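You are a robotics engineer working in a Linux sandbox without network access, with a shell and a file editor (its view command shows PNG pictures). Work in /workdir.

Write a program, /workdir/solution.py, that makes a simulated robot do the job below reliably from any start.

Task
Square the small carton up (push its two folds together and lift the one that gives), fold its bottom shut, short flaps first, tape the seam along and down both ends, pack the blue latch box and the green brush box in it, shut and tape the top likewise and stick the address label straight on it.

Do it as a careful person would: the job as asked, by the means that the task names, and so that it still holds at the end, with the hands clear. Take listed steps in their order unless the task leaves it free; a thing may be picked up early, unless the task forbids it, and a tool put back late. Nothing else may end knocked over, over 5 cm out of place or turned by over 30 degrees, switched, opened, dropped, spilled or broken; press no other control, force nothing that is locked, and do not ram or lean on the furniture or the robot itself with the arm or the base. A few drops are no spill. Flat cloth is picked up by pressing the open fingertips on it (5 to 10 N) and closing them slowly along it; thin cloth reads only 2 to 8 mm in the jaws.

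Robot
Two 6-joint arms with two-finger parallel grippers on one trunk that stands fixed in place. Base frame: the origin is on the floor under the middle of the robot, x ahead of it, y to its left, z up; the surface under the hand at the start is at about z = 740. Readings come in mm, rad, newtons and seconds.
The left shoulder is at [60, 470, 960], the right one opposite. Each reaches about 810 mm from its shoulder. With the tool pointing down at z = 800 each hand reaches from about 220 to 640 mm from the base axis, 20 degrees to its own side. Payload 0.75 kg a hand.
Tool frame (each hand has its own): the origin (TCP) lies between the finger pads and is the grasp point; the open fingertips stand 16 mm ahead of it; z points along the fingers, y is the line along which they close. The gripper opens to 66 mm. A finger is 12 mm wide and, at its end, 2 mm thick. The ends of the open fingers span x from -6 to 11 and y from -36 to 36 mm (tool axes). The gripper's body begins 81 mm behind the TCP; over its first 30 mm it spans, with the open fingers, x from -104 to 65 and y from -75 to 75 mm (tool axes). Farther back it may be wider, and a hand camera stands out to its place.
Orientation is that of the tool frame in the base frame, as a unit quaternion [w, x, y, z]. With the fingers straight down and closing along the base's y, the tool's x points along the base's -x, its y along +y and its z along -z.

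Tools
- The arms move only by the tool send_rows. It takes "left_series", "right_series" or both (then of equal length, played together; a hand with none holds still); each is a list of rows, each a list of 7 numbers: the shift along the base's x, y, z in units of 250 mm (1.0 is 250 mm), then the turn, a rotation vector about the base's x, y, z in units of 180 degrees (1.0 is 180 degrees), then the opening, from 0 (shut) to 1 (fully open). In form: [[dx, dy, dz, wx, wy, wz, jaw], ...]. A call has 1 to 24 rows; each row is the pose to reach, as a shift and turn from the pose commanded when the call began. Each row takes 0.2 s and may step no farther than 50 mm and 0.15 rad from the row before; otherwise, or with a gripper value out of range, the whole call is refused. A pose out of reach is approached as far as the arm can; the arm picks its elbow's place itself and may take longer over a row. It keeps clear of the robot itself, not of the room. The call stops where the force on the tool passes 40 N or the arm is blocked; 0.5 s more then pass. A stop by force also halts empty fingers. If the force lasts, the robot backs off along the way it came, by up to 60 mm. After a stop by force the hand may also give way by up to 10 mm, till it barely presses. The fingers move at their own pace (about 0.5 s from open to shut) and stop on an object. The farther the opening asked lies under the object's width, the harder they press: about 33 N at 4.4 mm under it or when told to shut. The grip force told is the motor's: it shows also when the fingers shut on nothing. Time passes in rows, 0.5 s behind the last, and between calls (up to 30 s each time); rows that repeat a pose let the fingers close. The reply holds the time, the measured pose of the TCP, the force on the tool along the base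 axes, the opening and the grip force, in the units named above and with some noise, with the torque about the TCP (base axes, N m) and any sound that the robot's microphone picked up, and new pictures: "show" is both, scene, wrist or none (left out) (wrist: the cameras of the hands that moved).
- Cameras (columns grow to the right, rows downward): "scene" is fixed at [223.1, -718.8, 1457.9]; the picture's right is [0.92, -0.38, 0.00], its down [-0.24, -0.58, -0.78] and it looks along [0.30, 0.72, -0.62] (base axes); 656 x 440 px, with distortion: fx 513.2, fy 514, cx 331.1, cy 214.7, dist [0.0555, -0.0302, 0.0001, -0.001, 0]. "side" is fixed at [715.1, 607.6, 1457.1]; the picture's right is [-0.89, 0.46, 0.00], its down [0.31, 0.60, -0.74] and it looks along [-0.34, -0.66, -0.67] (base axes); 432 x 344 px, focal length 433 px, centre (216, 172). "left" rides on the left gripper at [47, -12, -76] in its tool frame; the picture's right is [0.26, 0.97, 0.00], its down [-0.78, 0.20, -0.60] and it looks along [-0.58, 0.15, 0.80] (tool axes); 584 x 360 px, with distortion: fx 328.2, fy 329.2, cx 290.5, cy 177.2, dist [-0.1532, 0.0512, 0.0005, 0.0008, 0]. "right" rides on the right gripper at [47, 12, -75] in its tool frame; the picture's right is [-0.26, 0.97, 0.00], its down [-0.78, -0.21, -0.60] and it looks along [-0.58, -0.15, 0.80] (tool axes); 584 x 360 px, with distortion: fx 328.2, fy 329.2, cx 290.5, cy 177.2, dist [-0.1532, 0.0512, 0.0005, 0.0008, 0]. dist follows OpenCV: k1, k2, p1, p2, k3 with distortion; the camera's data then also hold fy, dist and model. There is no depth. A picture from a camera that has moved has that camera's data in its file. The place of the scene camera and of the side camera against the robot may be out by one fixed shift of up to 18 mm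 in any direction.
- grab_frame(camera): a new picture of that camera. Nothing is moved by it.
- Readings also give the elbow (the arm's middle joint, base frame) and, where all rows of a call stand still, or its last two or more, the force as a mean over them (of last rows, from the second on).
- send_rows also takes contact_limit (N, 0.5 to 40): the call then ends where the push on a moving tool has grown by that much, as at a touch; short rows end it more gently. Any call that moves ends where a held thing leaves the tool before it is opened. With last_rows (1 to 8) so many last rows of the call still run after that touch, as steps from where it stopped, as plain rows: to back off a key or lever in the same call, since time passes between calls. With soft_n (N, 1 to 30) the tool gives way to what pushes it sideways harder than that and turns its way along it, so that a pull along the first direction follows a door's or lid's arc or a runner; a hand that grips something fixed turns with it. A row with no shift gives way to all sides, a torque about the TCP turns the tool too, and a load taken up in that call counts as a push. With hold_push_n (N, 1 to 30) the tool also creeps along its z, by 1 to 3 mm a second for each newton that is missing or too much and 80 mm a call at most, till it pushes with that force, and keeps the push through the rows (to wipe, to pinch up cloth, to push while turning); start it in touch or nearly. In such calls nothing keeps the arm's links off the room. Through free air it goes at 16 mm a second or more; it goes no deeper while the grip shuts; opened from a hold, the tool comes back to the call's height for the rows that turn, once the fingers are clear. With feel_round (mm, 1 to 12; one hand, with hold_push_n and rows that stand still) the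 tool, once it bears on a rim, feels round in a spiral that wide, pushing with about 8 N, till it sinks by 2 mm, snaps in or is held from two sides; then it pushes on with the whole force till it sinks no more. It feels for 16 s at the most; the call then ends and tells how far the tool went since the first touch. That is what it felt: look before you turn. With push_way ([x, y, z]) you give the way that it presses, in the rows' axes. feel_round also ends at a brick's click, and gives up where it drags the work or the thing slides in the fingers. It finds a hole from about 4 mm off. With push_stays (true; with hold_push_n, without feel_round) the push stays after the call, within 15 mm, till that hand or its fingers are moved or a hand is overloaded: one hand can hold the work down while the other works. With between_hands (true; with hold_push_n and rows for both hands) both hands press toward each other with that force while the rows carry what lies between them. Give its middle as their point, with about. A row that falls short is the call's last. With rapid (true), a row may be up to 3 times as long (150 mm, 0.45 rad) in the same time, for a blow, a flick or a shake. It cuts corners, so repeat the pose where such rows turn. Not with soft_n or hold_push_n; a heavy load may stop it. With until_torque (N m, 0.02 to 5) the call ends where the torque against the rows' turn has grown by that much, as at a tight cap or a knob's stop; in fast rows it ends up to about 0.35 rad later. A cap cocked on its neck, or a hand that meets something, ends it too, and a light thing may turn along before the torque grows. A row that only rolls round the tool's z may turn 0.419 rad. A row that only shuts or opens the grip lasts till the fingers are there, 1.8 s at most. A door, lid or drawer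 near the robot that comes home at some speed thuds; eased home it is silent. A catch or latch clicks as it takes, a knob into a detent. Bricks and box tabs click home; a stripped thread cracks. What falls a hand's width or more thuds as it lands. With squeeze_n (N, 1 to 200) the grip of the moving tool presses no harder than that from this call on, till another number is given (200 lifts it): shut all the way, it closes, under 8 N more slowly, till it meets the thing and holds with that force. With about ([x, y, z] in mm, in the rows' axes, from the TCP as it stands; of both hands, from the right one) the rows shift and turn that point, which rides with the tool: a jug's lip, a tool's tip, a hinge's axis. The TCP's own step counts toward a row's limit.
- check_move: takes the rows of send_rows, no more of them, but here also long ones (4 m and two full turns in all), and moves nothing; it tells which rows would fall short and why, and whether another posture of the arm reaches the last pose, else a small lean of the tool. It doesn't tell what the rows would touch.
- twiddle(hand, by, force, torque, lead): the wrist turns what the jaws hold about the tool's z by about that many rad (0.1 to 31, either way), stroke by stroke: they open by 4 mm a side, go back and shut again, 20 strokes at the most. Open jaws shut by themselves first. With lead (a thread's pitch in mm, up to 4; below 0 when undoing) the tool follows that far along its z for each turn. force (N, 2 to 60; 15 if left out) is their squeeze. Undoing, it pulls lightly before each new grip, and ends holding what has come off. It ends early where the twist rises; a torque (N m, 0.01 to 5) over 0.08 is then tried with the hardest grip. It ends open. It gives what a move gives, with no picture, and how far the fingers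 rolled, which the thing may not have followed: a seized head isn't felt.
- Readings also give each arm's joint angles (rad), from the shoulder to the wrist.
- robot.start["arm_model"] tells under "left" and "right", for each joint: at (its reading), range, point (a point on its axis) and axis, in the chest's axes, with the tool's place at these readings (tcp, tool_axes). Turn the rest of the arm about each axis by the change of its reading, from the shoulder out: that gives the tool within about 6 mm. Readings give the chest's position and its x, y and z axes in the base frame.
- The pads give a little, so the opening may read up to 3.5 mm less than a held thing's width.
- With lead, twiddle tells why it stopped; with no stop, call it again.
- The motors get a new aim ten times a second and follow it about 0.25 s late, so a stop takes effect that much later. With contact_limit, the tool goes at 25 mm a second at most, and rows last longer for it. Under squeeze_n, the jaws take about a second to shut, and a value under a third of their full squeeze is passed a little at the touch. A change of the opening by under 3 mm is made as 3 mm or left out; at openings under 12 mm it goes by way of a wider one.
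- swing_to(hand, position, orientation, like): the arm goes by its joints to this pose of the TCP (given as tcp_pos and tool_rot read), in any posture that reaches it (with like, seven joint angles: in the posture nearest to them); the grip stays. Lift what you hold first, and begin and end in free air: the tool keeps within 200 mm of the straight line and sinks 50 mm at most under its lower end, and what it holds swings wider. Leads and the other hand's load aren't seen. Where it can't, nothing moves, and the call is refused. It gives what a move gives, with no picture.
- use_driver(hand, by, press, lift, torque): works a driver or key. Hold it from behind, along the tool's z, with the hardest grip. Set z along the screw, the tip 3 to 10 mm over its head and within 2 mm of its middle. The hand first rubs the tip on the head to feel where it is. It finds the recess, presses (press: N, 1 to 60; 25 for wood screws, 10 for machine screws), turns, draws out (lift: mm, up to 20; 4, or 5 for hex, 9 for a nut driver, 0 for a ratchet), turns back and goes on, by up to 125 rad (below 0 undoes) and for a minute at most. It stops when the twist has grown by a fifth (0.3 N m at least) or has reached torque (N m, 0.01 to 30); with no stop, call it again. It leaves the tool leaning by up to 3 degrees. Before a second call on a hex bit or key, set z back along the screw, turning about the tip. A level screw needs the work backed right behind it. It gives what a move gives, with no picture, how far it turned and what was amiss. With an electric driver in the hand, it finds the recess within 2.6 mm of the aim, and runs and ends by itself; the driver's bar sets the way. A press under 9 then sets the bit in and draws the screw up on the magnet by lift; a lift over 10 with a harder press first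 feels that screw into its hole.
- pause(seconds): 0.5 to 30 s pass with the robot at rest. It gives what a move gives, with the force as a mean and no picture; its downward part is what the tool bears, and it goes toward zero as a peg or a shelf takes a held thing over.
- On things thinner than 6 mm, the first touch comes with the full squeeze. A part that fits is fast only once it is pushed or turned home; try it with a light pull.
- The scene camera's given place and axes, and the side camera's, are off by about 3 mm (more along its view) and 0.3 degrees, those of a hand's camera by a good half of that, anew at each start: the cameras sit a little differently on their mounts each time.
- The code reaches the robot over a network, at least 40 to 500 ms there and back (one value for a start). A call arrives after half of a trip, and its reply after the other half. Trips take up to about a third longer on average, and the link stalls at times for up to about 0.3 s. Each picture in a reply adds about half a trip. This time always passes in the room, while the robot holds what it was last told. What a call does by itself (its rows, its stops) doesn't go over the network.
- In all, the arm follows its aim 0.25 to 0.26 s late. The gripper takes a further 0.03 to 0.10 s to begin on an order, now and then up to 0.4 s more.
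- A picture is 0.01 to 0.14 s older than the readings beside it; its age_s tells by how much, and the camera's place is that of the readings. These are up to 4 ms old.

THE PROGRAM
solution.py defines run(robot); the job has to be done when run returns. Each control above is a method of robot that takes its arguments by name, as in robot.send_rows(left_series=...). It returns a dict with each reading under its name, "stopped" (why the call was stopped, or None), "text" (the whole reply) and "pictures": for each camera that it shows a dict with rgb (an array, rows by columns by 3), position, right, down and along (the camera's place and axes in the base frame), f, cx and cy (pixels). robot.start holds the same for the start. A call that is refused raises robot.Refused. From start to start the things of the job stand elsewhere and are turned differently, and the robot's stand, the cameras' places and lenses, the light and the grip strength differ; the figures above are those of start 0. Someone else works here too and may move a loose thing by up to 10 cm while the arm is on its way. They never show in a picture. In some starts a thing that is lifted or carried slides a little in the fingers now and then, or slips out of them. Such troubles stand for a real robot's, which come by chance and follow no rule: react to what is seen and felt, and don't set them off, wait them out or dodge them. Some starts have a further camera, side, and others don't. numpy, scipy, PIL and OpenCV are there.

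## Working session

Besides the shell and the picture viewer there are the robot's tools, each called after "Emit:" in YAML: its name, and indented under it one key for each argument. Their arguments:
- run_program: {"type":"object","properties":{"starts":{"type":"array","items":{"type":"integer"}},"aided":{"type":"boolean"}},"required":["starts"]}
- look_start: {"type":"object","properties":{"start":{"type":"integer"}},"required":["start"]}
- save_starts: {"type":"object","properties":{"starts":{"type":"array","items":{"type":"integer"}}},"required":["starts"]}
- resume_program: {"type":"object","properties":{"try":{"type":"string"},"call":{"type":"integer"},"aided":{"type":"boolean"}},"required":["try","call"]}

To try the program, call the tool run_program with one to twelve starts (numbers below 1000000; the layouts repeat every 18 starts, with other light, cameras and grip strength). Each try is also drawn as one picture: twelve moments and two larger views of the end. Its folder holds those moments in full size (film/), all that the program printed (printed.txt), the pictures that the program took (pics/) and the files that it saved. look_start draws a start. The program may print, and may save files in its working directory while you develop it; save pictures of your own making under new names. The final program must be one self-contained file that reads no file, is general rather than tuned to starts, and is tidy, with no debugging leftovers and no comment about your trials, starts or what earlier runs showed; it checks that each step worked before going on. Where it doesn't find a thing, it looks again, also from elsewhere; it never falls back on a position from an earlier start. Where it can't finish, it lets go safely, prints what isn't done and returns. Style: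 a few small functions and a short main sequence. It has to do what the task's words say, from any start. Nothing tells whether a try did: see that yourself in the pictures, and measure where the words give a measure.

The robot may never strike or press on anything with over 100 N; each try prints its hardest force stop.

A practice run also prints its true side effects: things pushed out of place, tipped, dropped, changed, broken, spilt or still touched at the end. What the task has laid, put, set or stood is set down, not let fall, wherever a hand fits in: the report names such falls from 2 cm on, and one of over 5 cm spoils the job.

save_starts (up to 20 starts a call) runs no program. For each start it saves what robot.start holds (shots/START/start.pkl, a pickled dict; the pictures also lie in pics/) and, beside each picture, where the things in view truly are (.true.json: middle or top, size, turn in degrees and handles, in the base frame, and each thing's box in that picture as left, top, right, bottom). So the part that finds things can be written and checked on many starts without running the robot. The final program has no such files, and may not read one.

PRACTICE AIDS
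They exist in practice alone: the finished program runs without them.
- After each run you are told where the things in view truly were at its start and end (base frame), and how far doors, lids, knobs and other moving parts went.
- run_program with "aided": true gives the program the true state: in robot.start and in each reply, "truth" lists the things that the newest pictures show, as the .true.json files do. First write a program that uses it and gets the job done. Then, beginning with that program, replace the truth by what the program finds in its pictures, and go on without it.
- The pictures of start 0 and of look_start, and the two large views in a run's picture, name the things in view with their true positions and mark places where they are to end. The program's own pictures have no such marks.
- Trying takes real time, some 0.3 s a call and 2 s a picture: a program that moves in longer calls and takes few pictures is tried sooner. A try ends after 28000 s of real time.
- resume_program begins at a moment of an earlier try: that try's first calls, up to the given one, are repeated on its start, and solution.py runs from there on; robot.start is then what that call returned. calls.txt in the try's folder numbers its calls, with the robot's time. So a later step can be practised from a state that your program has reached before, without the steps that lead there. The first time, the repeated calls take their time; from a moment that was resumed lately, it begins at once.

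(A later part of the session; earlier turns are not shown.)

View /workdir/runs/053_start34/film.png

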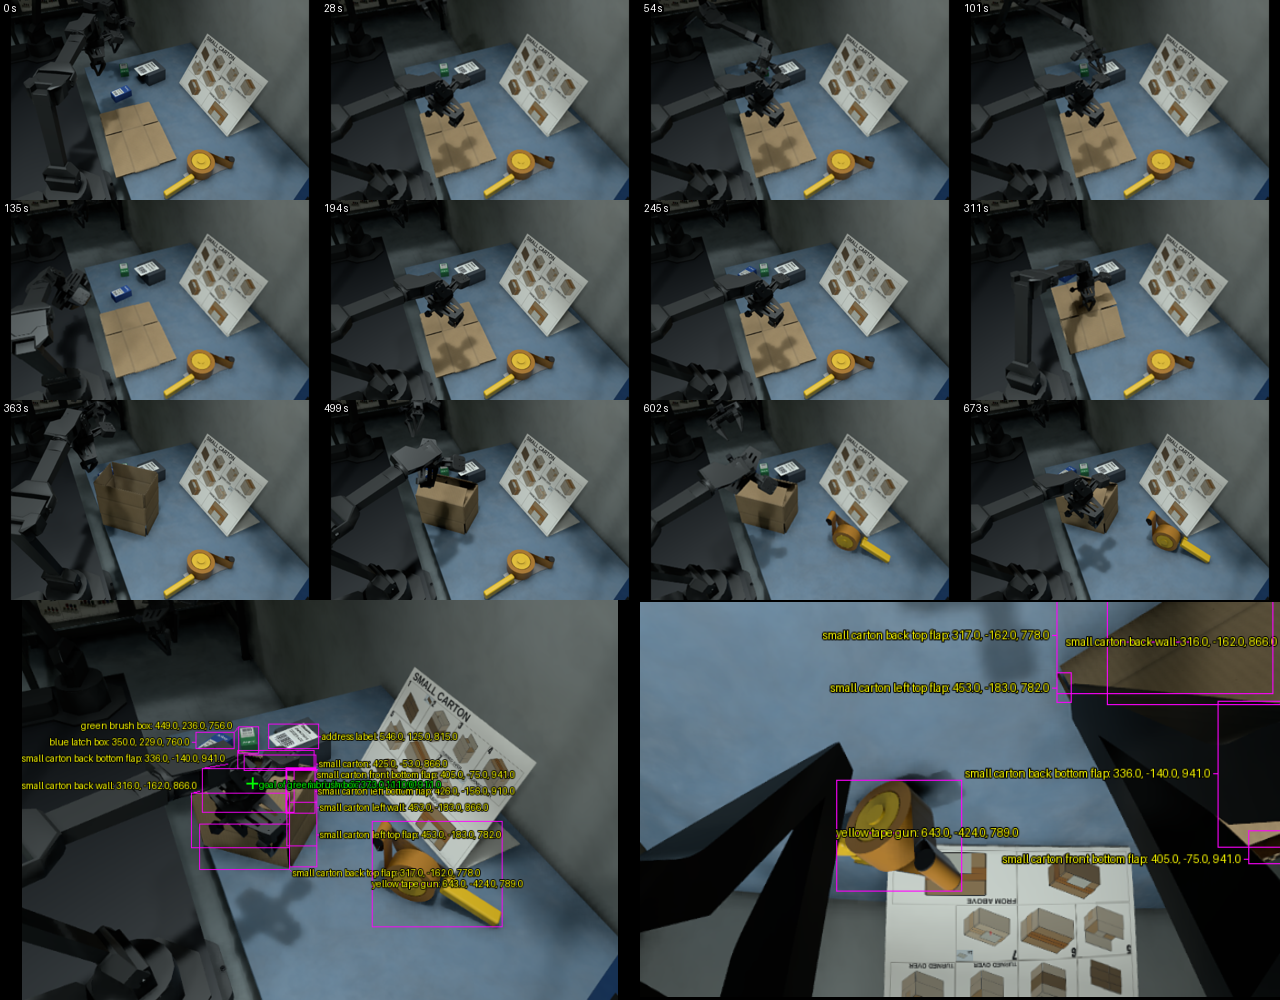

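```bash
cd /workdir; wc -l src/*.py; cat src/a_motion.py
```

```text
  437 src/a_motion.py
  245 src/b_sight.py
  155 src/c_look.py
  286 src/d_plan.py
  541 src/e_job.py
   23 src/f_run.py
 1687 total
"""Squares a flat carton up, shuts and tapes its bottom, packs it, shuts and tapes its top and labels it."""
import collections
import contextlib
import itertools
import math

import cv2
import numpy as np
from scipy.ndimage import map_coordinates
from scipy.optimize import least_squares
from scipy.spatial.transform import Rotation

# Lengths are in mm, forces in N; headings, leans and bends are in degrees, joint angles in rad.
X, Y, Z = np.eye(3)
TABLE = 740.
HANDS = ('left', 'right')
SIDE, OTHER = {'left': 1, 'right': -1}, {'left': 'right', 'right': 'left'}
SHOULDER = {'left': np.array([60., 470., 960.]), 'right': np.array([60., -470., 960.])}
UPPER, CRANK, FORE, HAND, TIP, SPAN = 300., 60., 300., 199.7, 16., 66.
LOW = np.array([-3.05, -1.81, 0.04, -3.05, -1.83, -3.05])
HIGH = np.array([3.05, 1.22, 3.10, 3.05, 2.19, 3.05])
LAG = np.radians([0.16, 0.47, 0.36, 0.13, 0.17, 0.2])         # friction: how far an unloaded joint trails its command
GIVE = np.radians([0.3, 0.26, 0.17, 0.7, 0.5, 3.3]) / 1000    # softness of the joints, per N mm


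class Failed(Exception):
    """A step did not work."""


class Lost(Failed):
    """A thing has slipped out of a hand."""


def check(holds, trouble):
    if not holds:
        raise Failed(trouble)


# ---------------------------------------------------------------- geometry

def vec(*v):
    return np.array(v, float)


def unit(v):
    return np.asarray(v, float) / np.linalg.norm(v)


def flat(heading):
    return vec(math.cos(math.radians(heading)), math.sin(math.radians(heading)), 0)


def bearing(v):
    return math.degrees(math.atan2(v[1], v[0]))


def nearest(heading, wanted, period=180):
    """The equivalent of a heading that lies nearest to the wanted one."""
    return (heading - wanted + period / 2) % period - period / 2 + wanted


def turn(w):
    return cv2.Rodrigues(np.asarray(w, float))[0]


def rot(axis, degrees):
    return turn(unit(axis) * math.radians(degrees))


def rotvec(R):
    return Rotation.from_matrix(R).as_rotvec()


def ry(a):
    return np.array([[math.cos(a), 0, math.sin(a)], [0, 1, 0], [-math.sin(a), 0, math.cos(a)]])


def rz(a):
    return np.array([[math.cos(a), -math.sin(a), 0], [math.sin(a), math.cos(a), 0], [0, 0, 1]])


def frame(z, y):
    """Axes with z along z and y as near to y as can be."""
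    z = unit(z)
    y = unit(y - z * np.dot(y, z))
    return np.column_stack([np.cross(y, z), y, z])


def tilt(heading, lean, roll=0):
    """The tool pointing down, its fingers leaned toward a heading, rolled about itself."""
    return rz(math.radians(heading)) @ ry(math.radians(180 - lean)) @ rz(math.radians(roll))


def tip(point, R, local=TIP * Z):
    """The tool pose that puts the fingertips, or another point of the tool, at a point."""
    return point - R @ local, R


def moved(pose, by):
    return pose[0] + by, pose[1]


def swung(pose, point, R):
    return point + R @ (pose[0] - point), R @ pose[1]


def leaning(toward, lean, y):
    """The tool pointing down with its body leaned toward a direction, closing along y."""
    c, s, _ = flat(lean)
    return frame(-c * Z - s * toward, y)


def blend(a, b, t):
    return a[0] + t * (b[0] - a[0]), turn(t * rotvec(b[1] @ a[1].T)) @ a[1]


def steps(a, b, mm, rad):
    longest = max(np.linalg.norm(b[0] - a[0]) / mm, np.linalg.norm(rotvec(b[1] @ a[1].T)) / rad)
    return max(1, math.ceil(longest - 1e-6))


def grid(*ranges):
    return np.array(list(itertools.product(*ranges)), float)


class Thing:
    """An upright block: its middle, the heading of its length, and half its length, width and height."""

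    def __init__(self, centre, heading, half=(0, 0, 0), kind=None, angles=()):
        self.centre, self.heading, self.half, self.kind, self.angles = vec(*centre), heading, vec(*half), kind, vec(*angles)
        self.along, self.across = flat(heading), flat(heading - 90)
        self.axes = np.array([self.along, self.across, Z])
        self.place = vec(*centre[:2], heading)

    def to(self, place):
        """The same thing at another x, y and heading."""
        return Thing((*place[:2], self.centre[2]), place[2], self.half, self.kind, self.angles)

    def at(self, along, across=0., up=0.):
        return self.centre + vec(along, across, up) @ self.axes

    def local(self, points):
        return (points - self.centre) @ self.axes.T

    def block(self, centre, half):
        return Thing(self.at(*centre), self.heading, half)

    def points(self, n=2):
        return self.centre + grid(*(np.linspace(-h, h, k) for h, k in zip(self.half, (n, n, 2)))) @ self.axes

    def distance(self, points):
        out = np.abs(self.local(points)) - self.half
        return (np.linalg.norm(np.maximum(out, 0), axis=-1) + np.minimum(out.max(axis=-1), 0)).min()


PLINTH = Thing((-130, 0, 730), 0, (300, 700, 100))
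BODY = np.vstack([grid((-25, 25), range(-75, 76, 25), (-81, -111)), grid((-104, -78, -52), (-25, 25), (-81, -125)),
                  grid((40, 65), (-32, 0, 32), (-66, -105)), grid((-32, 32), (-32, 32), (-150, -190, -230))])


def hull(pose, gap):
    """Points on the outside of a hand."""
    fingers = [(x, side * (gap / 2 + 2 + 26 * t), TIP - 97 * t)
               for t in (0, .2, .4, .7) for x in (-6 - 19 * t, 11 + 19 * t) for side in (1, -1)]
    return pose[0] + np.vstack([fingers, BODY]) @ pose[1].T


# ---------------------------------------------------------------- the arms

def forward(hand, q):
    s = -SIDE[hand]
    waist = rz(s * q[0])
    fore = waist @ ry(q[1] + q[2])
    R = fore @ rz(s * q[3]) @ ry(q[4]) @ rz(s * q[5])
    return SHOULDER[hand] + waist @ ry(q[1]) @ vec(CRANK, 0, UPPER) + FORE * fore[:, 2] + HAND * R[:, 2], R


def inverse(hand, pose, near=None):
    """Joint angles for a pose, nearest to near or else in the usual posture; beyond reach the arm is stretched."""
    (p, R), s = pose, -SIDE[hand]
    w = p - HAND * R[:, 2] - SHOULDER[hand]
    upper, crank = math.hypot(UPPER, CRANK), math.atan2(CRANK, UPPER)
    d = np.clip(np.linalg.norm(w), 100, upper + FORE - 1)
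    bend = math.acos((d * d - upper ** 2 - FORE ** 2) / (2 * upper * FORE))
    lift = math.atan2(math.hypot(w[0], w[1]), w[2]) - math.atan2(FORE * math.sin(bend), upper + FORE * math.cos(bend))
    q = [s * math.atan2(w[1], w[0]), lift - crank, bend + crank]
    M = (rz(s * q[0]) @ ry(q[1] + q[2])).T @ R
    options = [vec(*q, s * math.atan2(k * M[1, 2], k * M[0, 2]), k * math.acos(np.clip(M[2, 2], -1, 1)),
                   s * math.atan2(k * M[2, 1], -k * M[2, 0])) for k in (1, -1)]
    if near is None:
        return options[0]
    return min((o + 2 * math.pi * np.round((near - o) / (2 * math.pi)) for o in options), key=lambda o: np.abs(o - near).sum())


def ease(hand, pose):
    """How far, in about mm, a pose lies from the end of the arm's reach, its joints' limits and a straight wrist."""
    q = inverse(hand, pose)
    reach = np.linalg.norm(pose[0] - HAND * pose[1][:, 2] - SHOULDER[hand])
    return min(603 - reach, reach - 185, 150 * (q - LOW).min(), 150 * (HIGH - q).min(), 150 * (q[4] - 0.25))


def droop(hand, q):
    """How far the arm's weight turns its joints from where they are told to be."""
    p, R = forward(hand, q)
    return np.radians([0, 0.0027 * math.hypot(*(p - 100 * R[:, 2] - SHOULDER[hand])[:2]), 0.22, 0, 0, 0])


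def give(hand, q, force, local):
    """How far the joints must be told past their angles for a point of the tool to exert a force."""
    if not force.any():
        return np.zeros(6)
    places = [p + R @ local for p, R in (forward(hand, q + d) for d in np.vstack([np.zeros(6), 1e-5 * np.eye(6)]))]
    return GIVE * ((np.array(places[1:]) - places[0]) @ force) / 1e-5


def paced(stops, pace):
    """Joint angles from the first stop through the others, in steps no longer than the pace."""
    return np.vstack([np.linspace(a, b, max(2, math.ceil(np.abs(b - a).max() / pace) + 1))[1:] for a, b in zip(stops, stops[1:])])


def axes_of(picture):
    return np.column_stack([picture[k] for k in ('right', 'down', 'along')])


class Arm:
    """One arm: what it reads (q), how far that is off (offset), where it is to be (aim) and what it was told."""

    def __init__(self, hand, start):
        self.hand, self.offset, self.jaw = hand, np.zeros(6), 1.
        self.drop()
        self.read(start)
        self.settle()
        (p, R), picture = self.reading, start['pictures'][hand]
        self.told = self.told[0], frame(-Z, R[:, 1])
        self.lens, self.askew = (R.T @ (picture['position'] - p), R.T @ axes_of(picture)), np.zeros(6)

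    def read(self, reply):
        w, x, y, z = reply[self.hand + '_tool_rot']
        self.reading = vec(*reply[self.hand + '_tcp_pos']), Rotation.from_quat([x, y, z, w]).as_matrix()
        self.q = inverse(self.hand, self.reading, np.delete(reply[self.hand + '_joint angles'], 2))
        self.gap, self.force = reply[self.hand + '_finger_gap'], vec(*reply[self.hand + '_contact_force'])
        self.torque = 1000 * vec(*reply[self.hand + '_wrist_torque'])

    def drop(self):
        """The hand is empty: it pushes with its fingertips and has no load to bear or to keep clear of things."""
        self.holds, self.origin, self.load = None, None, np.zeros((0, 3))
        self.point, self.weight, self.mass = TIP * Z, 0., np.zeros(3)

    def settle(self):
        """After a stop, the robot counts from where the arm is."""
        self.told = forward(self.hand, self.q - droop(self.hand, self.q))
        self.aim, self.sag, self.push = self.q + self.offset, np.zeros(6), np.zeros(3)

    @property
    def pose(self):
        return forward(self.hand, self.q + self.offset)

    @property
    def goal(self):
        return forward(self.hand, self.aim)

    @property
    def miss(self):
        return self.pose[0] - self.goal[0]

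    def where(self, local=TIP * Z):
        p, R = self.pose
        return p + R @ local

    def commands(self, joints, push):
        """Poses to command for a run of true joint angles, leading each joint by its friction and its load."""
        poses, play, last = [], np.zeros(6), self.aim
        for q, force in zip(joints, np.linspace(self.push, push, len(joints) + 1)[1:]):
            play, last = np.clip(play + (q - last) / math.radians(0.15), -1, 1), q
            rest = q - self.offset + self.sag - droop(self.hand, q)
            rest += give(self.hand, q, force, self.point) + give(self.hand, q, self.weight * Z, self.mass)
            poses.append(forward(self.hand, rest + (LAG + 0.55 * droop(self.hand, q)) * play))
        self.push = push
        return poses + 2 * poses[-1:] + [forward(self.hand, rest)]


class Body:
    """Both arms, moved by true poses among the things on the table."""

    def __init__(self, robot):
        self.robot, self.heard = robot, ''
        self.arm = {h: Arm(h, robot.start) for h in HANDS}
        self.left, self.right = self.arm['left'], self.arm['right']
        self.things, self.found, self.fallen = {'plinth': PLINTH}, {}, {}

    def take(self, reply):
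        self.heard += reply['text'].partition('heard')[2].partition('\n')[0]
        for arm in self.arm.values():
            arm.read(reply)
        return reply['stopped']

    def wait(self, seconds):
        self.take(self.robot.pause(seconds=seconds))

    def grip(self, hand, jaw, **squeeze):
        self.arm[hand].jaw = jaw
        if self.take(self.robot.send_rows(**{hand + '_series': [[0] * 6 + [jaw]] * 4}, **squeeze)):
            self.arm[hand].settle()
        return self.arm[hand].gap

    def take_up(self, hand, name):
        """A thing passes from among the obstacles into a hand."""
        arm = self.arm[hand]
        arm.holds, arm.origin = name, arm.goal
        arm.load = (self.things.pop(name).points(3) - arm.origin[0]) @ arm.origin[1]

    def lose(self, arm):
        """Notes where a thing that has slipped out belongs, and where to look for it."""
        name, thing = arm.holds, self.found[arm.holds]
        self.fallen.setdefault(name, thing)
        self.found[name] = thing.to((*arm.where(arm.point)[:2], thing.heading))
        arm.drop()
        raise Lost(f'the {name} has slipped out of the {arm.hand} hand')

    def release(self, hand, jaw):
        self.arm[hand].drop()
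        self.grip(hand, jaw)

    def send(self, joints, jaws, push):
        """Runs the arms through lists of joint angles, one a row. False if the robot stopped them."""
        arms = [self.arm[h] for h in joints]
        poses = {a: [a.told] + a.commands(joints[a.hand], push[a.hand]) for a in arms}
        rows = {a: [] for a in arms}
        for i in range(1, len(poses[arms[0]])):
            n = max(steps(p[i - 1], p[i], 48, 0.145) for p in poses.values())
            for a in arms:
                rows[a] += [blend(poses[a][i - 1], poses[a][i], k / n) for k in range(1, n + 1)]
        count = len(rows[arms[0]])
        opening = {a: np.interp(range(count), [-1, count - 4], [a.jaw, jaws[a.hand]]) for a in arms}
        for chunk in np.array_split(np.arange(count), math.ceil(count / 24)):
            series = {a.hand + '_series': [[*(rows[a][i][0] - a.told[0]) / 250, *rotvec(rows[a][i][1] @ a.told[1].T) / math.pi,
                                            opening[a][i]] for i in chunk] for a in arms}
            stopped = self.take(self.robot.send_rows(**{k: np.array(v).tolist() for k, v in series.items()}))
            for a in arms:
                a.told, a.jaw = rows[a][chunk[-1]], float(opening[a][chunk[-1]])
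                if stopped:
                    a.settle()
            for a in arms:
                if a.holds and f'({a.hand} hand): the held thing left' in (stopped or ''):
                    self.lose(a)
            if stopped:
                return False
        for a in arms:
            a.aim = joints[a.hand][-1]
        return True

    def play(self, joints, jaws=None, push=None):
        """As send, but no joint goes too fast, and after a stop the arms go on more slowly."""
        jaws = {h: self.arm[h].jaw for h in joints} | (jaws or {})
        push = {h: self.arm[h].push for h in joints} | (push or {})
        path = np.hstack([np.array(q) for q in joints.values()])
        for pace in (0.12, 0.04, 0.02):
            here = np.hstack([self.arm[h].aim for h in joints])
            path = paced([here, *path], pace)
            if self.send(dict(zip(joints, np.hsplit(path, len(joints)))), jaws, push):
                return
            here = np.hstack([self.arm[h].aim for h in joints])
            path = path[np.abs(path - here).sum(axis=1).argmin():]
        raise Failed('an arm is blocked')

    def move(self, ways, speed=30, jaws=None, push=None):
        """Takes each hand straight from pose to pose of its list, both in step; speed is in mm a row."""
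        ways = {h: [self.arm[h].goal] + (w if isinstance(w, list) else [w]) for h, w in ways.items()}
        joints = {h: [self.arm[h].aim] for h in ways}
        for i in range(1, min(map(len, ways.values()))):
            n = max(steps(w[i - 1], w[i], speed, min(0.12, speed / 120)) for w in ways.values())
            for h, w in ways.items():
                for k in range(1, n + 1):
                    joints[h].append(np.clip(inverse(h, blend(w[i - 1], w[i], k / n), joints[h][-1]), LOW, HIGH))
        self.play({h: q[1:] for h, q in joints.items()}, jaws, push)

    def shift(self, by, speed=20, jaws=None, push=None):
        self.move({h: moved(self.arm[h].goal, d) for h, d in by.items()}, speed, jaws, push)

    def clearance(self, points, ignore=()):
        return min(thing.distance(points) for name, thing in self.things.items() if name not in ignore)

    def room(self, hand, pose, gap=SPAN, ignore=()):
        """The least margin, in mm, of a hand at a pose: to its arm's limits, to the table and to the things."""
        points = hull(pose, gap)
        return min(ease(hand, pose), points[16:, 2].min() - TABLE + 10, self.clearance(points, ignore))

    def route(self, hand, pose):
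        """Joint angles from where the arm is to a pose, going over the things as low as is safe."""
        def points(q):
            p, R = forward(hand, q)
            return np.vstack([hull((p, R), SPAN), p + self.arm[hand].load @ R.T])

        def lifted(q, level):
            return inverse(hand, moved(forward(hand, q), max(0, level - points(q)[:, 2].min()) * Z), q)

        def margin(path):
            return min(min(self.clearance(p), p[:, 2].min() - TABLE) for p in map(points, path))

        ends, paths = [self.arm[hand].aim, np.clip(inverse(hand, pose), LOW, HIGH)], []
        for level in (0, 850, 900, 950, 1000, 1040, 1080):
            stops = [ends[0], lifted(ends[0], level), lifted(ends[1], level), ends[1]]
            paths.append(paced(stops[:1] + stops, 0.06 if len(self.arm[hand].load) else 0.11))
            if margin(paths[-1]) > min(25, margin(ends) - 2):
                return paths[-1]
        return max(paths, key=margin)

    def travel(self, goals, jaws=None):
        """Takes hands through free air to poses, by their joints."""
        for hand in goals:
            self.arm[hand].sag *= 0.5
        for _ in range(3):
            paths = {h: self.route(h, pose) for h, pose in goals.items()}
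            times = np.linspace(0, 1, max(map(len, paths.values())))[1:]
            joints = {h: np.column_stack([np.interp(times, np.linspace(0, 1, len(p)), q) for q in p.T]) for h, p in paths.items()}
            self.play(joints, jaws, {h: np.zeros(3) for h in goals})
            astray = [self.arm[h] for h in goals if np.abs(self.arm[h].q + self.arm[h].offset - self.arm[h].aim).max() > 0.12]
            if not astray:
                return
            for arm in astray:
                arm.settle()
        raise Failed('an arm does not get where it is sent')

    def trim(self, *hands):
        """In free air: brings the hands onto their goals; what a second attempt leaves is learned as sag."""
        for gain in (0, 0.6, 0.6):
            off = [self.arm[h] for h in hands if np.linalg.norm(self.arm[h].miss) > 2]
            if not off:
                return
            aims = {arm.hand: arm.aim[None] for arm in off}
            for arm in off:
                arm.sag = np.clip(arm.sag + gain * (arm.aim - arm.q - arm.offset), -0.03, 0.03)
                arm.aim = arm.q + arm.offset
            self.play(aims)

    def home(self, *hands):
        self.travel({h: tip(vec(310, 370 * SIDE[h], 1000), tilt(-25 * SIDE[h], 10)) for h in hands}, {h: 1 for h in hands})
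```

```bash
cd /workdir; cat src/b_sight.py src/c_look.py
```

```text
# ---------------------------------------------------------------- the things' shapes

LONG, WIDE, FLAP, BOARD = 220., 150., 76., 3.5
HINGE = (50.7, 46.7)                     # of the long and of the short flaps, from the carton's middle
ON_FLAPS, ON_BOTTOM = TABLE + 126.3, TABLE + 52.3    # height of the middle of a standing carton
CUBE = grid((0, 1), (0, 1), (0, 1))
EDGES = np.array([(a, a | bit) for a in range(8) for bit in (1, 2, 4) if not a & bit])


def slab(corner, *sides):
    return corner + CUBE @ np.array(sides)


def cuboid(x, y, z):
    return slab(vec(x[0], y[0], z[0]), (x[1] - x[0]) * X, (y[1] - y[0]) * Y, (z[1] - z[0]) * Z)


def panels(corner_angle, bends, under):
    """Walls and flaps round the carton's middle, long and short in turn; the upper flaps have bends of their own."""
    side = WIDE * flat(corner_angle)
    corners = [-LONG / 2 * X - side / 2, LONG / 2 * X - side / 2, LONG / 2 * X + side / 2, -LONG / 2 * X + side / 2]
    for i, (a, b) in enumerate(zip(corners, corners[1:] + corners[:1])):
        along, half = unit(b - a), HINGE[i % 2]
        out = np.cross(along, Z)
        yield slab(a - half * Z, b - a, 2 * half * Z, BOARD * out)
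        for up, bend in ((Z, bends[i]), (-Z, under)):
            c, s, _ = flat(bend)
            yield slab(a + 3 * along + half * up, b - a - 6 * along, FLAP * (c * up - s * out), BOARD * (c * out + s * up))


def lying(corner_angle):
    """The carton on its front wall, round the middle of that wall; its length points to the fold that rises."""
    solids = np.array(list(panels(corner_angle, (0, 0, 0, 0), 0))) + WIDE / 2 * flat(corner_angle)
    return solids[..., [0, 2, 1]] + (TABLE + BOARD) * Z


def standing(level):
    def shape(corner_angle=90, *bends):
        return np.array(list(panels(corner_angle, bends or (0, 0, 0, 0), 0 if level == ON_FLAPS else 90))) + level * Z
    return shape


def plain(length, width, low, high):
    return lambda: cuboid((-length / 2, length / 2), (-width / 2, width / 2), (low, high))[None]


def tape_gun():
    """Handle and roll, round the roller; the length points from the handle to the roller."""
    roll = [cuboid((-53, 53), (-10.5, 10.5), (745, 793)) @ rot(Z, a) + vec(-104, 59, 0) for a in np.arange(8) * 22.5]
    return np.array(roll + [cuboid((-295, -172), (23, 43), (754, 784))])


def leaflet():
    return slab(vec(-210, -96, TABLE), 420 * X, vec(0, 135, 265), Y)[None]


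def placed(solids, x, y, heading):
    return solids @ rz(math.radians(heading)).T + vec(x, y, 0)


def made(kind, place, angles=()):
    """A thing of a kind at an x, y and heading; the angles are the further numbers of its shape."""
    return Thing((*place[:2], kind.level), place[2], np.ptp(kind.shape(*angles), axis=(0, 1)) / 2, kind, angles)


def solids_of(thing):
    return placed(thing.kind.shape(*thing.angles), *thing.place)


def bounds(thing):
    solids = thing.kind.shape(*thing.angles)
    return Thing(placed(solids.min(axis=(0, 1)) + thing.half, *thing.place), thing.heading, thing.half)


CARTON = 'carton'
Kind = collections.namedtuple('Kind', 'name colours shape level distance')
BLUE = Kind('blue box', 'blue/table tan', plain(95, 50, TABLE, TABLE + 40), TABLE + 20, 240)
GREEN = Kind('green box', 'green/table tan', plain(85, 45, TABLE, TABLE + 32), TABLE + 16, 240)
LABEL = Kind('label', 'white/table grey tan', plain(114, 76, 814.6, 815), 815, 240)
STUCK = Kind('stuck label', 'white/tan orange', plain(114, 76, ON_BOTTOM + 52.4, ON_BOTTOM + 52.8), ON_BOTTOM + 52.6, 300)
GUN = Kind('tape gun', 'yellow orange/table', tape_gun, TABLE + 29, 340)
LEAFLET = Kind('leaflet', 'white/table grey', leaflet, TABLE, 450)
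LYING = Kind(CARTON, 'tan/table', lying, TABLE + BOARD, 430)
INVERTED = Kind(CARTON, 'tan orange/table grey', standing(ON_FLAPS), ON_FLAPS, 400)
UPRIGHT = Kind(CARTON, 'tan orange/table grey', standing(ON_BOTTOM), ON_BOTTOM, 400)


# ---------------------------------------------------------------- pictures

COLOURS = {'table': (-0.27, 0.13), 'grey': (-0.08, -0.03), 'tan': (0.11, -0.25), 'blue': (-0.62, 0.48),
           'green': (-0.65, -0.33), 'yellow': (0.16, -0.95), 'orange': (0.33, -0.7)}    # log(R/G), log(B/G)
SIZE, FOCAL = (680, 420), 328.
FINGER = np.vstack([grid((-6, 11), (0, 2), [TIP]), grid((-36, 30), (0, 30), [-72])])


class View:
    """A picture of a hand's camera, undistorted and sorted by colour."""

    def __init__(self, arm, picture):
        R = axes_of(picture) @ arm.lens[1].T
        self.arm, self.askew = arm, np.zeros(6)
        self.q = inverse(arm.hand, (picture['position'] - R @ arm.lens[0], R), arm.q)
        self.aim()
        own = np.array([[picture['f'], 0, picture['cx']], [0, picture['fy'], picture['cy']], [0, 0, 1]])
        new = np.array([[FOCAL, 0, SIZE[0] / 2], [0, FOCAL, SIZE[1] / 2], [0, 0, 1]])
        maps = cv2.initUndistortRectifyMap(own, vec(*picture['dist']), None, new, SIZE, cv2.CV_32FC1)
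        smooth = cv2.GaussianBlur(np.float32(picture['rgb']) + 8, (0, 0), 0.8)
        rgb = cv2.remap(smooth, *maps, cv2.INTER_LINEAR, borderValue=(np.nan,) * 3)
        p, R = forward(arm.hand, self.q + arm.offset)
        fingers = self.draw([p + (FINGER + arm.gap / 2 * Y) * (1, side, 1) @ R.T for side in (1, -1)])
        self.free = np.isfinite(rgb[..., 0]) & (cv2.dilate(fingers, np.ones((11, 11))) == 0)
        self.rgb = np.nan_to_num(rgb, nan=8)
        tint = np.log(self.rgb[..., ::2] / self.rgb[..., 1:2])
        table = self.free & (np.linalg.norm(tint - COLOURS['table'], axis=2) < 0.15) & (self.rgb[..., 1] > 55)
        self.bright = self.rgb[..., 1] / np.percentile(self.rgb[table if table.sum() > 5000 else self.free][:, 1], 70)
        if table.sum() > 5000:
            tint -= np.median(tint[table], axis=0) - COLOURS['table']
        kind = np.argmin([np.linalg.norm(tint - c, axis=2) for c in COLOURS.values()], axis=0)
        self.shows = {name: self.free & (kind == i) for i, name in enumerate(COLOURS)}
        self.shows['white'] = self.shows['grey'] & (self.bright > 0.85)
        self.shows['grey'] &= ~self.shows['white'] & (self.rgb[..., 1] > 24)
        for name in ('blue', 'green'):
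            self.fill(name)

    def fill(self, colour):
        """Gives the stickers and print on a box the colour of the box."""
        mask = np.zeros(SIZE[::-1], np.uint8)
        for contour in cv2.findContours(np.uint8(self.shows[colour]), cv2.RETR_EXTERNAL, cv2.CHAIN_APPROX_SIMPLE)[0]:
            if cv2.contourArea(contour) > 100:
                cv2.fillConvexPoly(mask, cv2.convexHull(contour), 1)
        for name in ('table', 'grey', 'white', 'tan'):
            self.shows[name] &= mask == 0
        self.shows[colour] |= self.free & (mask > 0)

    def aim(self):
        """Works out where the camera truly was."""
        p, R = forward(self.arm.hand, self.q + self.arm.offset)
        askew = self.arm.askew + self.askew
        self.place, self.axes = p + R @ (self.arm.lens[0] + askew[:3]), R @ self.arm.lens[1] @ turn(askew[3:])

    def project(self, points):
        local = (points - self.place) @ self.axes
        return FOCAL * local[..., :2] / np.maximum(local[..., 2:], 10) + np.divide(SIZE, 2)

    def draw(self, solids):
        mask = np.zeros(SIZE[::-1], np.uint8)
        for corners in self.project(np.array(solids)):
            cv2.fillConvexPoly(mask, cv2.convexHull(np.int32(np.round(corners * 8))), 1, shift=3)
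        return mask

    def evidence(self, colours):
        """For colours given as 'own/background': 1 where the picture shows the former, -1 for the latter, else 0."""
        own, background = (sum(self.shows[c] for c in part.split()) for part in colours.split('/'))
        return np.float32(own - background)

    def edges(self, solids, evidence, reach):
        """Points of the solids' outline (as corners and weights), its normals and where the picture shows it."""
        corners = solids.reshape(-1, 3)
        ends = (8 * np.arange(len(solids))[:, None, None] + EDGES).reshape(-1, 2)
        counts = (np.linalg.norm(corners[ends[:, 0]] - corners[ends[:, 1]], axis=1) / 7).astype(int)
        share = np.concatenate([(np.arange(n) + 0.5) / n for n in counts if n])[:, None]
        ends = np.repeat(ends, counts, axis=0)
        a, b = corners[ends[:, 0]], corners[ends[:, 1]]
        pixels = self.project(a + share * (b - a))
        normals = (self.project(a + (share + 0.01) * (b - a)) - pixels)[:, ::-1] * (1, -1)
        normals /= np.linalg.norm(normals, axis=1, keepdims=True) + 1e-9
        mask = self.draw(solids)
        normals *= (sample(mask, pixels - 1.8 * normals) - sample(mask, pixels + 1.8 * normals))[:, None]
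        on = np.flatnonzero(normals.any(axis=1))
        run = np.arange(-reach - 5, reach + 5.1, 0.5)
        total = np.cumsum(sample(evidence, pixels[on, None] + run[:, None] * normals[on, None], 1), axis=1)
        step = (2 * total[:, 10:-10] - total[:, :-20] - total[:, 20:]) / 10
        best = (step - 0.2 * np.abs(run[10:-10]) / reach).argmax(axis=1) if len(on) else on
        found = step[np.arange(len(on)), best] > 1.4
        on, out = on[found], run[10 + best[found], None] + 0.25
        return ends[on], share[on], normals[on], pixels[on] + out * normals[on]

    def misfit(self, solids, edges):
        ends, share, normals, seen = edges
        a, b = solids.reshape(-1, 3)[ends.T]
        return ((self.project(a + share * (b - a)) - seen) * normals).sum(axis=1)


def sample(image, pixels, order=0):
    return map_coordinates(image, [pixels[..., 1], pixels[..., 0]], order=order, output=np.float32)


def fit(views, colours, shape, guess, spread, reaches=(25, 12, 6)):
    """The numbers, near the guess, with which shape lies on the edges in the pictures."""
    evidence, x = [view.evidence(colours) for view in views], np.zeros(len(guess))
    for reach in reaches:
        solids = shape(guess + x * spread)
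        edges = [view.edges(solids, e, reach) for view, e in zip(views, evidence)]

        def residuals(x):
            solids = shape(guess + x * spread)
            r = np.concatenate([view.misfit(solids, e) for view, e in zip(views, edges)]) / (reach / 4)
            return np.r_[np.sign(r) * np.sqrt(np.log1p(r * r)) * 0.7, x]

        x = least_squares(residuals, x, max_nfev=8).x
    shape(guess + x * spread)
    return guess + x * spread


def hunt(views, colours, solids, xs, ys, headings):
    """The place on a grid at which the solids' points fall on their colours and those round them do not."""
    middles = solids.mean(axis=1, keepdims=True)
    inner = (0.55 * solids[:, None] + 0.35 * solids[:, :, None] + 0.1 * middles[:, None]).reshape(-1, 3)
    inner = inner[np.random.default_rng(0).permutation(len(inner))[:120]]
    low, high = solids.min(axis=(0, 1)), solids.max(axis=(0, 1))
    rim = np.array([low + (high - low) * (a, b, 1) + (2 * a - 1, 2 * b - 1, 0) * vec(20, 20, 0)
                    for a, b in grid(*[np.linspace(0, 1, 5)] * 2) if a in (0, 1) or b in (0, 1)])
    places, scores = grid(xs, ys, [0])[:, None], np.zeros((len(headings), len(xs) * len(ys)))
    for view in views:
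        evidence = view.evidence(colours)
        for score, heading in zip(scores, headings):
            inside, outside = (sample(evidence, view.project(places + placed(p, 0, 0, heading))) for p in (inner, rim))
            score += inside.mean(axis=1) - np.maximum(outside, 0).mean(axis=1)
    h, i = np.unravel_index(scores.argmax(), scores.shape)
    return vec(*places[i, 0, :2], headings[h])


def agreement(views, colours, solids):
    """How well the pictures show the solids (1 at best), and how many mm of their outline they confirm."""
    inside, confirmed = [], 0
    for view in views:
        evidence = view.evidence(colours)
        inside.append(evidence[view.draw(solids) > 0])
        confirmed += 7 * (np.abs(view.misfit(solids, view.edges(solids, evidence, 4))) < 2.5).sum()
    inside = np.concatenate(inside)
    return inside.sum() / (np.abs(inside).sum() + 200), confirmed


def table_edges(views):
    """Where the table begins in front of the robot, and where it ends on the left."""
    def edge(run, points):
        votes = 0
        for view in views:
            lit = view.shows['table'] & (view.bright > 0.3) | view.shows['tan']
            votes = votes + sample(2. * lit - view.free, view.project(points)).reshape(len(run), -1).sum(axis=1)
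        return run[np.cumsum(votes - 0.01).argmax()]

    xs, ys = np.arange(400, 150, -4), np.arange(100, 600, 4)
    front = edge(xs, grid(xs, range(-300, 200, 10), [TABLE]))
    return front, edge(ys, grid(ys, range(front + 20, 640, 10), [TABLE])[:, [1, 0, 2]])
# ---------------------------------------------------------------- finding things

def look_poses(b, hand, target, distance, leans, sides):
    """Free poses from which a hand's camera has the target above and between the fingers."""
    lens, axes = b.arm[hand].lens
    sight = frame(axes @ vec(0, -0.15, 1), axes[:, 1])
    for lean, side, roll in grid(leans, sides, range(0, 360, 30)):
        ray = tilt(bearing(target - SHOULDER[hand]) + side, lean, roll)
        pose = tip(target - distance * ray[:, 2], ray @ sight.T, lens)
        if b.room(hand, pose) > 25 and inverse(hand, pose)[2] < 2.45:
            yield pose


def snap(b, hand):
    return View(b.arm[hand], b.robot.grab_frame(camera=hand)['pictures'][hand])


def look(b, hands, target, distance, lean=0, side=0):
    """Pictures of a place; a hand that cannot look as steeply as asked looks more aslant."""
    goals = {}
    for hand, more in itertools.product(hands, (0, 15, 30, 45)):
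        if hand not in goals:
            poses = list(look_poses(b, hand, target, distance + more, [lean + more], [side, side - 30, side + 30]))
            if poses:
                goals[hand] = min(poses, key=lambda p: np.abs(inverse(hand, p) - b.arm[hand].aim) @ (3, 3, 3, 1, 1, 0.7))
    if goals:
        b.travel(goals, {h: 1 for h in goals})
    return [snap(b, h) for h in goals]


def note(b, thing):
    """Enters a thing as found, and among the obstacles."""
    b.found[thing.kind.name] = thing
    if thing.kind is LEAFLET:
        b.things.update({f'leaflet {i}': thing.block((0, 22 * i, 44 + 88 * i), (210, 97 - 22 * i, 44)) for i in range(3)})
    elif thing.kind is LABEL:
        b.things.update(label=bounds(thing), feeder=thing.block((26, 0, -38), (60, 61, 38)))
    else:
        b.things[thing.kind.name] = bounds(thing)
    return thing


def match(views, guess):
    """The thing as the pictures show it near a guess, and whether they bear it out."""
    kind, n = guess.kind, len(guess.angles)
    x = fit(views, kind.colours, lambda x: placed(kind.shape(*x[3:]), *x[:3]),
            np.r_[guess.place, guess.angles], vec(15, 15, 8, 8, 15, 15, 15, 15)[:3 + n])
    thing = made(kind, x[:3], x[3:])
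    inside, outline = agreement(views, kind.colours, solids_of(thing))
    return thing, inside > (0.85 if kind.name == CARTON else 0.65) and outline > (500 if kind.name == CARTON else 130)


def recognise(views, guess):
    """As match, but if the thing is not where it was thought to be, it is sought round that place."""
    thing, seen = match(views, guess)
    if not seen:
        near, turns = np.arange(-150, 151, 10), np.arange(-1, 1, 1 / 12) * {BLUE: 90, GREEN: 90, GUN: 180}.get(guess.kind, 45)
        place = hunt(views, guess.kind.colours, guess.kind.shape(*guess.angles), *map(np.add, guess.place, (near, near, turns)))
        thing, seen = match(views, guess.to(place))
    return thing, seen


def locate(b, hands, guess):
    """Looks for a thing near a guess, from elsewhere too if need be."""
    target = vec(*bounds(note(b, guess)).centre[:2], guess.centre[2])
    for farther, lean, side in ((0, 0, 0), (80, 15, 40), (140, 15, -40)):
        views = look(b, hands, target, guess.kind.distance + farther, lean + 30 * (len(hands) - 1), side)
        thing, seen = recognise(views, guess) if views else (guess, False)
        if seen:
            return note(b, thing)
    raise Failed(f'the {guess.kind.name} is not to be seen as it should be')


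def approach(b, hand, thing, hover, jaw=1):
    """Brings a hand to its pose over a thing and makes sure that the thing still lies there; if not, it follows."""
    for _ in range(4):
        b.travel({hand: hover(thing)}, {hand: jaw})
        b.trim(hand)
        views = [snap(b, hand)]
        shown, seen = match(views, thing)
        if seen and np.abs(shown.place - thing.place).max() < 6:
            return note(b, shown)
        if not seen and agreement(views, thing.kind.colours, solids_of(thing))[0] > 0.9:
            return thing
        shown, seen = recognise(views, thing)
        b.shift({hand: 60 * Z})
        thing = locate(b, [hand], shown if seen else thing)
    raise Failed(f'the {thing.kind.name} does not stay where it is seen')


def calibration_views(b, hand, carton):
    """Pictures of the flat carton from postures as unlike as can be."""
    spots = ((75, 0, 400), (75 - 150 * SIDE[hand], 90, 260), (75 - 150 * SIDE[hand], -90, 280))
    poses = [p for a, c, far in spots for p in look_poses(b, hand, carton.at(a, c), far, (0, 20, 35), (-60, 0, 60))]
    if len(poses) < 20:
        poses += look_poses(b, hand, carton.at(*spots[1][:2]), 420, (40, 50), (-60, 0, 60))
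    check(poses, 'the carton lies too far off')
    joints = np.array([inverse(hand, p) for p in poses]) * (2, 2, 2, 1, 1.5, 0.7)
    picks, views = [np.linalg.norm(joints - joints.mean(axis=0), axis=1).argmin()], []
    while len(picks) < 7:
        picks.append(np.linalg.norm(joints[:, None] - joints[picks], axis=2).min(axis=1).argmax())
    while picks:
        picks.sort(key=lambda i: -np.abs(inverse(hand, poses[i]) - b.arm[hand].aim).max())
        b.travel({hand: poses[picks.pop()]})
        views.append(snap(b, hand))
    b.home(hand)
    return views


def calibrate(b, views, guess):
    """Finds the flat carton together with how far each joint's reading and each camera's mount are off."""
    solids, arms = lying(2), list(b.arm.values())

    def shape(x):
        for arm, (offset, askew) in zip(arms, x[3:].reshape(2, 2, 6)):
            arm.aim, arm.offset, arm.askew = arm.aim + offset - arm.offset, offset, askew
        for view in views:
            view.aim()
        return placed(solids, *x[:3])

    errors = np.r_[np.radians([1, 0.6, 0.6, 2.5, 2.5, 2.5]), [1.2] * 3, np.radians([0.17] * 3)]
    x = fit(views, LYING.colours, shape, np.r_[guess, np.zeros(24)], np.r_[40, 40, 10, errors, errors], (50, 30, 15, 8, 5))
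    shown = [agreement([view], LYING.colours, shape(x)) for view in views]
    good = [view.arm.hand for view, (inside, outline) in zip(views, shown) if inside > 0.95 and outline > 250]
    check(min(map(good.count, HANDS)) >= 5 and len(good) >= 0.85 * sum(outline > 250 for _, outline in shown),
          'the flat carton is not to be seen clearly')
    return made(LYING, x, [2])


def sweep(b):
    """Pictures of the whole table, each time from a little elsewhere."""
    views, lean = [], 10 * (b.tries % 3)
    for hand, spots in (('right', ((480, -560), (420, -220))), ('left', ((450, 200), (300, 230), (380, -20)))):
        for spot in spots:
            views += look(b, [hand], vec(*spot, TABLE), 450, lean)
        b.home(hand)
    return views


def survey(b):
    """Calibrates the arms on the flat carton and finds everything on the table."""
    b.things.update(near=Thing((450, 0, 778), 0, (250, 900, 38)), far=Thing((900, 0, 870), 0, (270, 900, 140)))
    b.home(*HANDS)
    views = sweep(b)
    place = hunt(views, LYING.colours, lying(2), np.arange(220, 640, 15), np.arange(-380, 130, 15), np.arange(-139, -40, 7))
    for hand in HANDS:
        views += calibration_views(b, hand, made(LYING, place, [2]))
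    note(b, calibrate(b, views, place))
    b.front, b.edge = table_edges(views)
    for kind, *ranges in ((BLUE, (200, 720), (-250, 480), (0, 180)), (GREEN, (200, 720), (-250, 480), (0, 180)),
                          (LABEL, (350, 740), (-180, 400), (-60, 61)), (GUN, (420, 880), (-880, -340), (-40, 61)),
                          (LEAFLET, (640, 960), (-520, 100), (-120, -59))):
        thing, seen = match(views, made(kind, hunt(views, kind.colours, kind.shape(), *(np.arange(*r, 12) for r in ranges))))
        note(b, thing if seen or kind is LEAFLET else locate(b, ['right' if kind is GUN else 'left'], thing))
    del b.things['near'], b.things['far']
```

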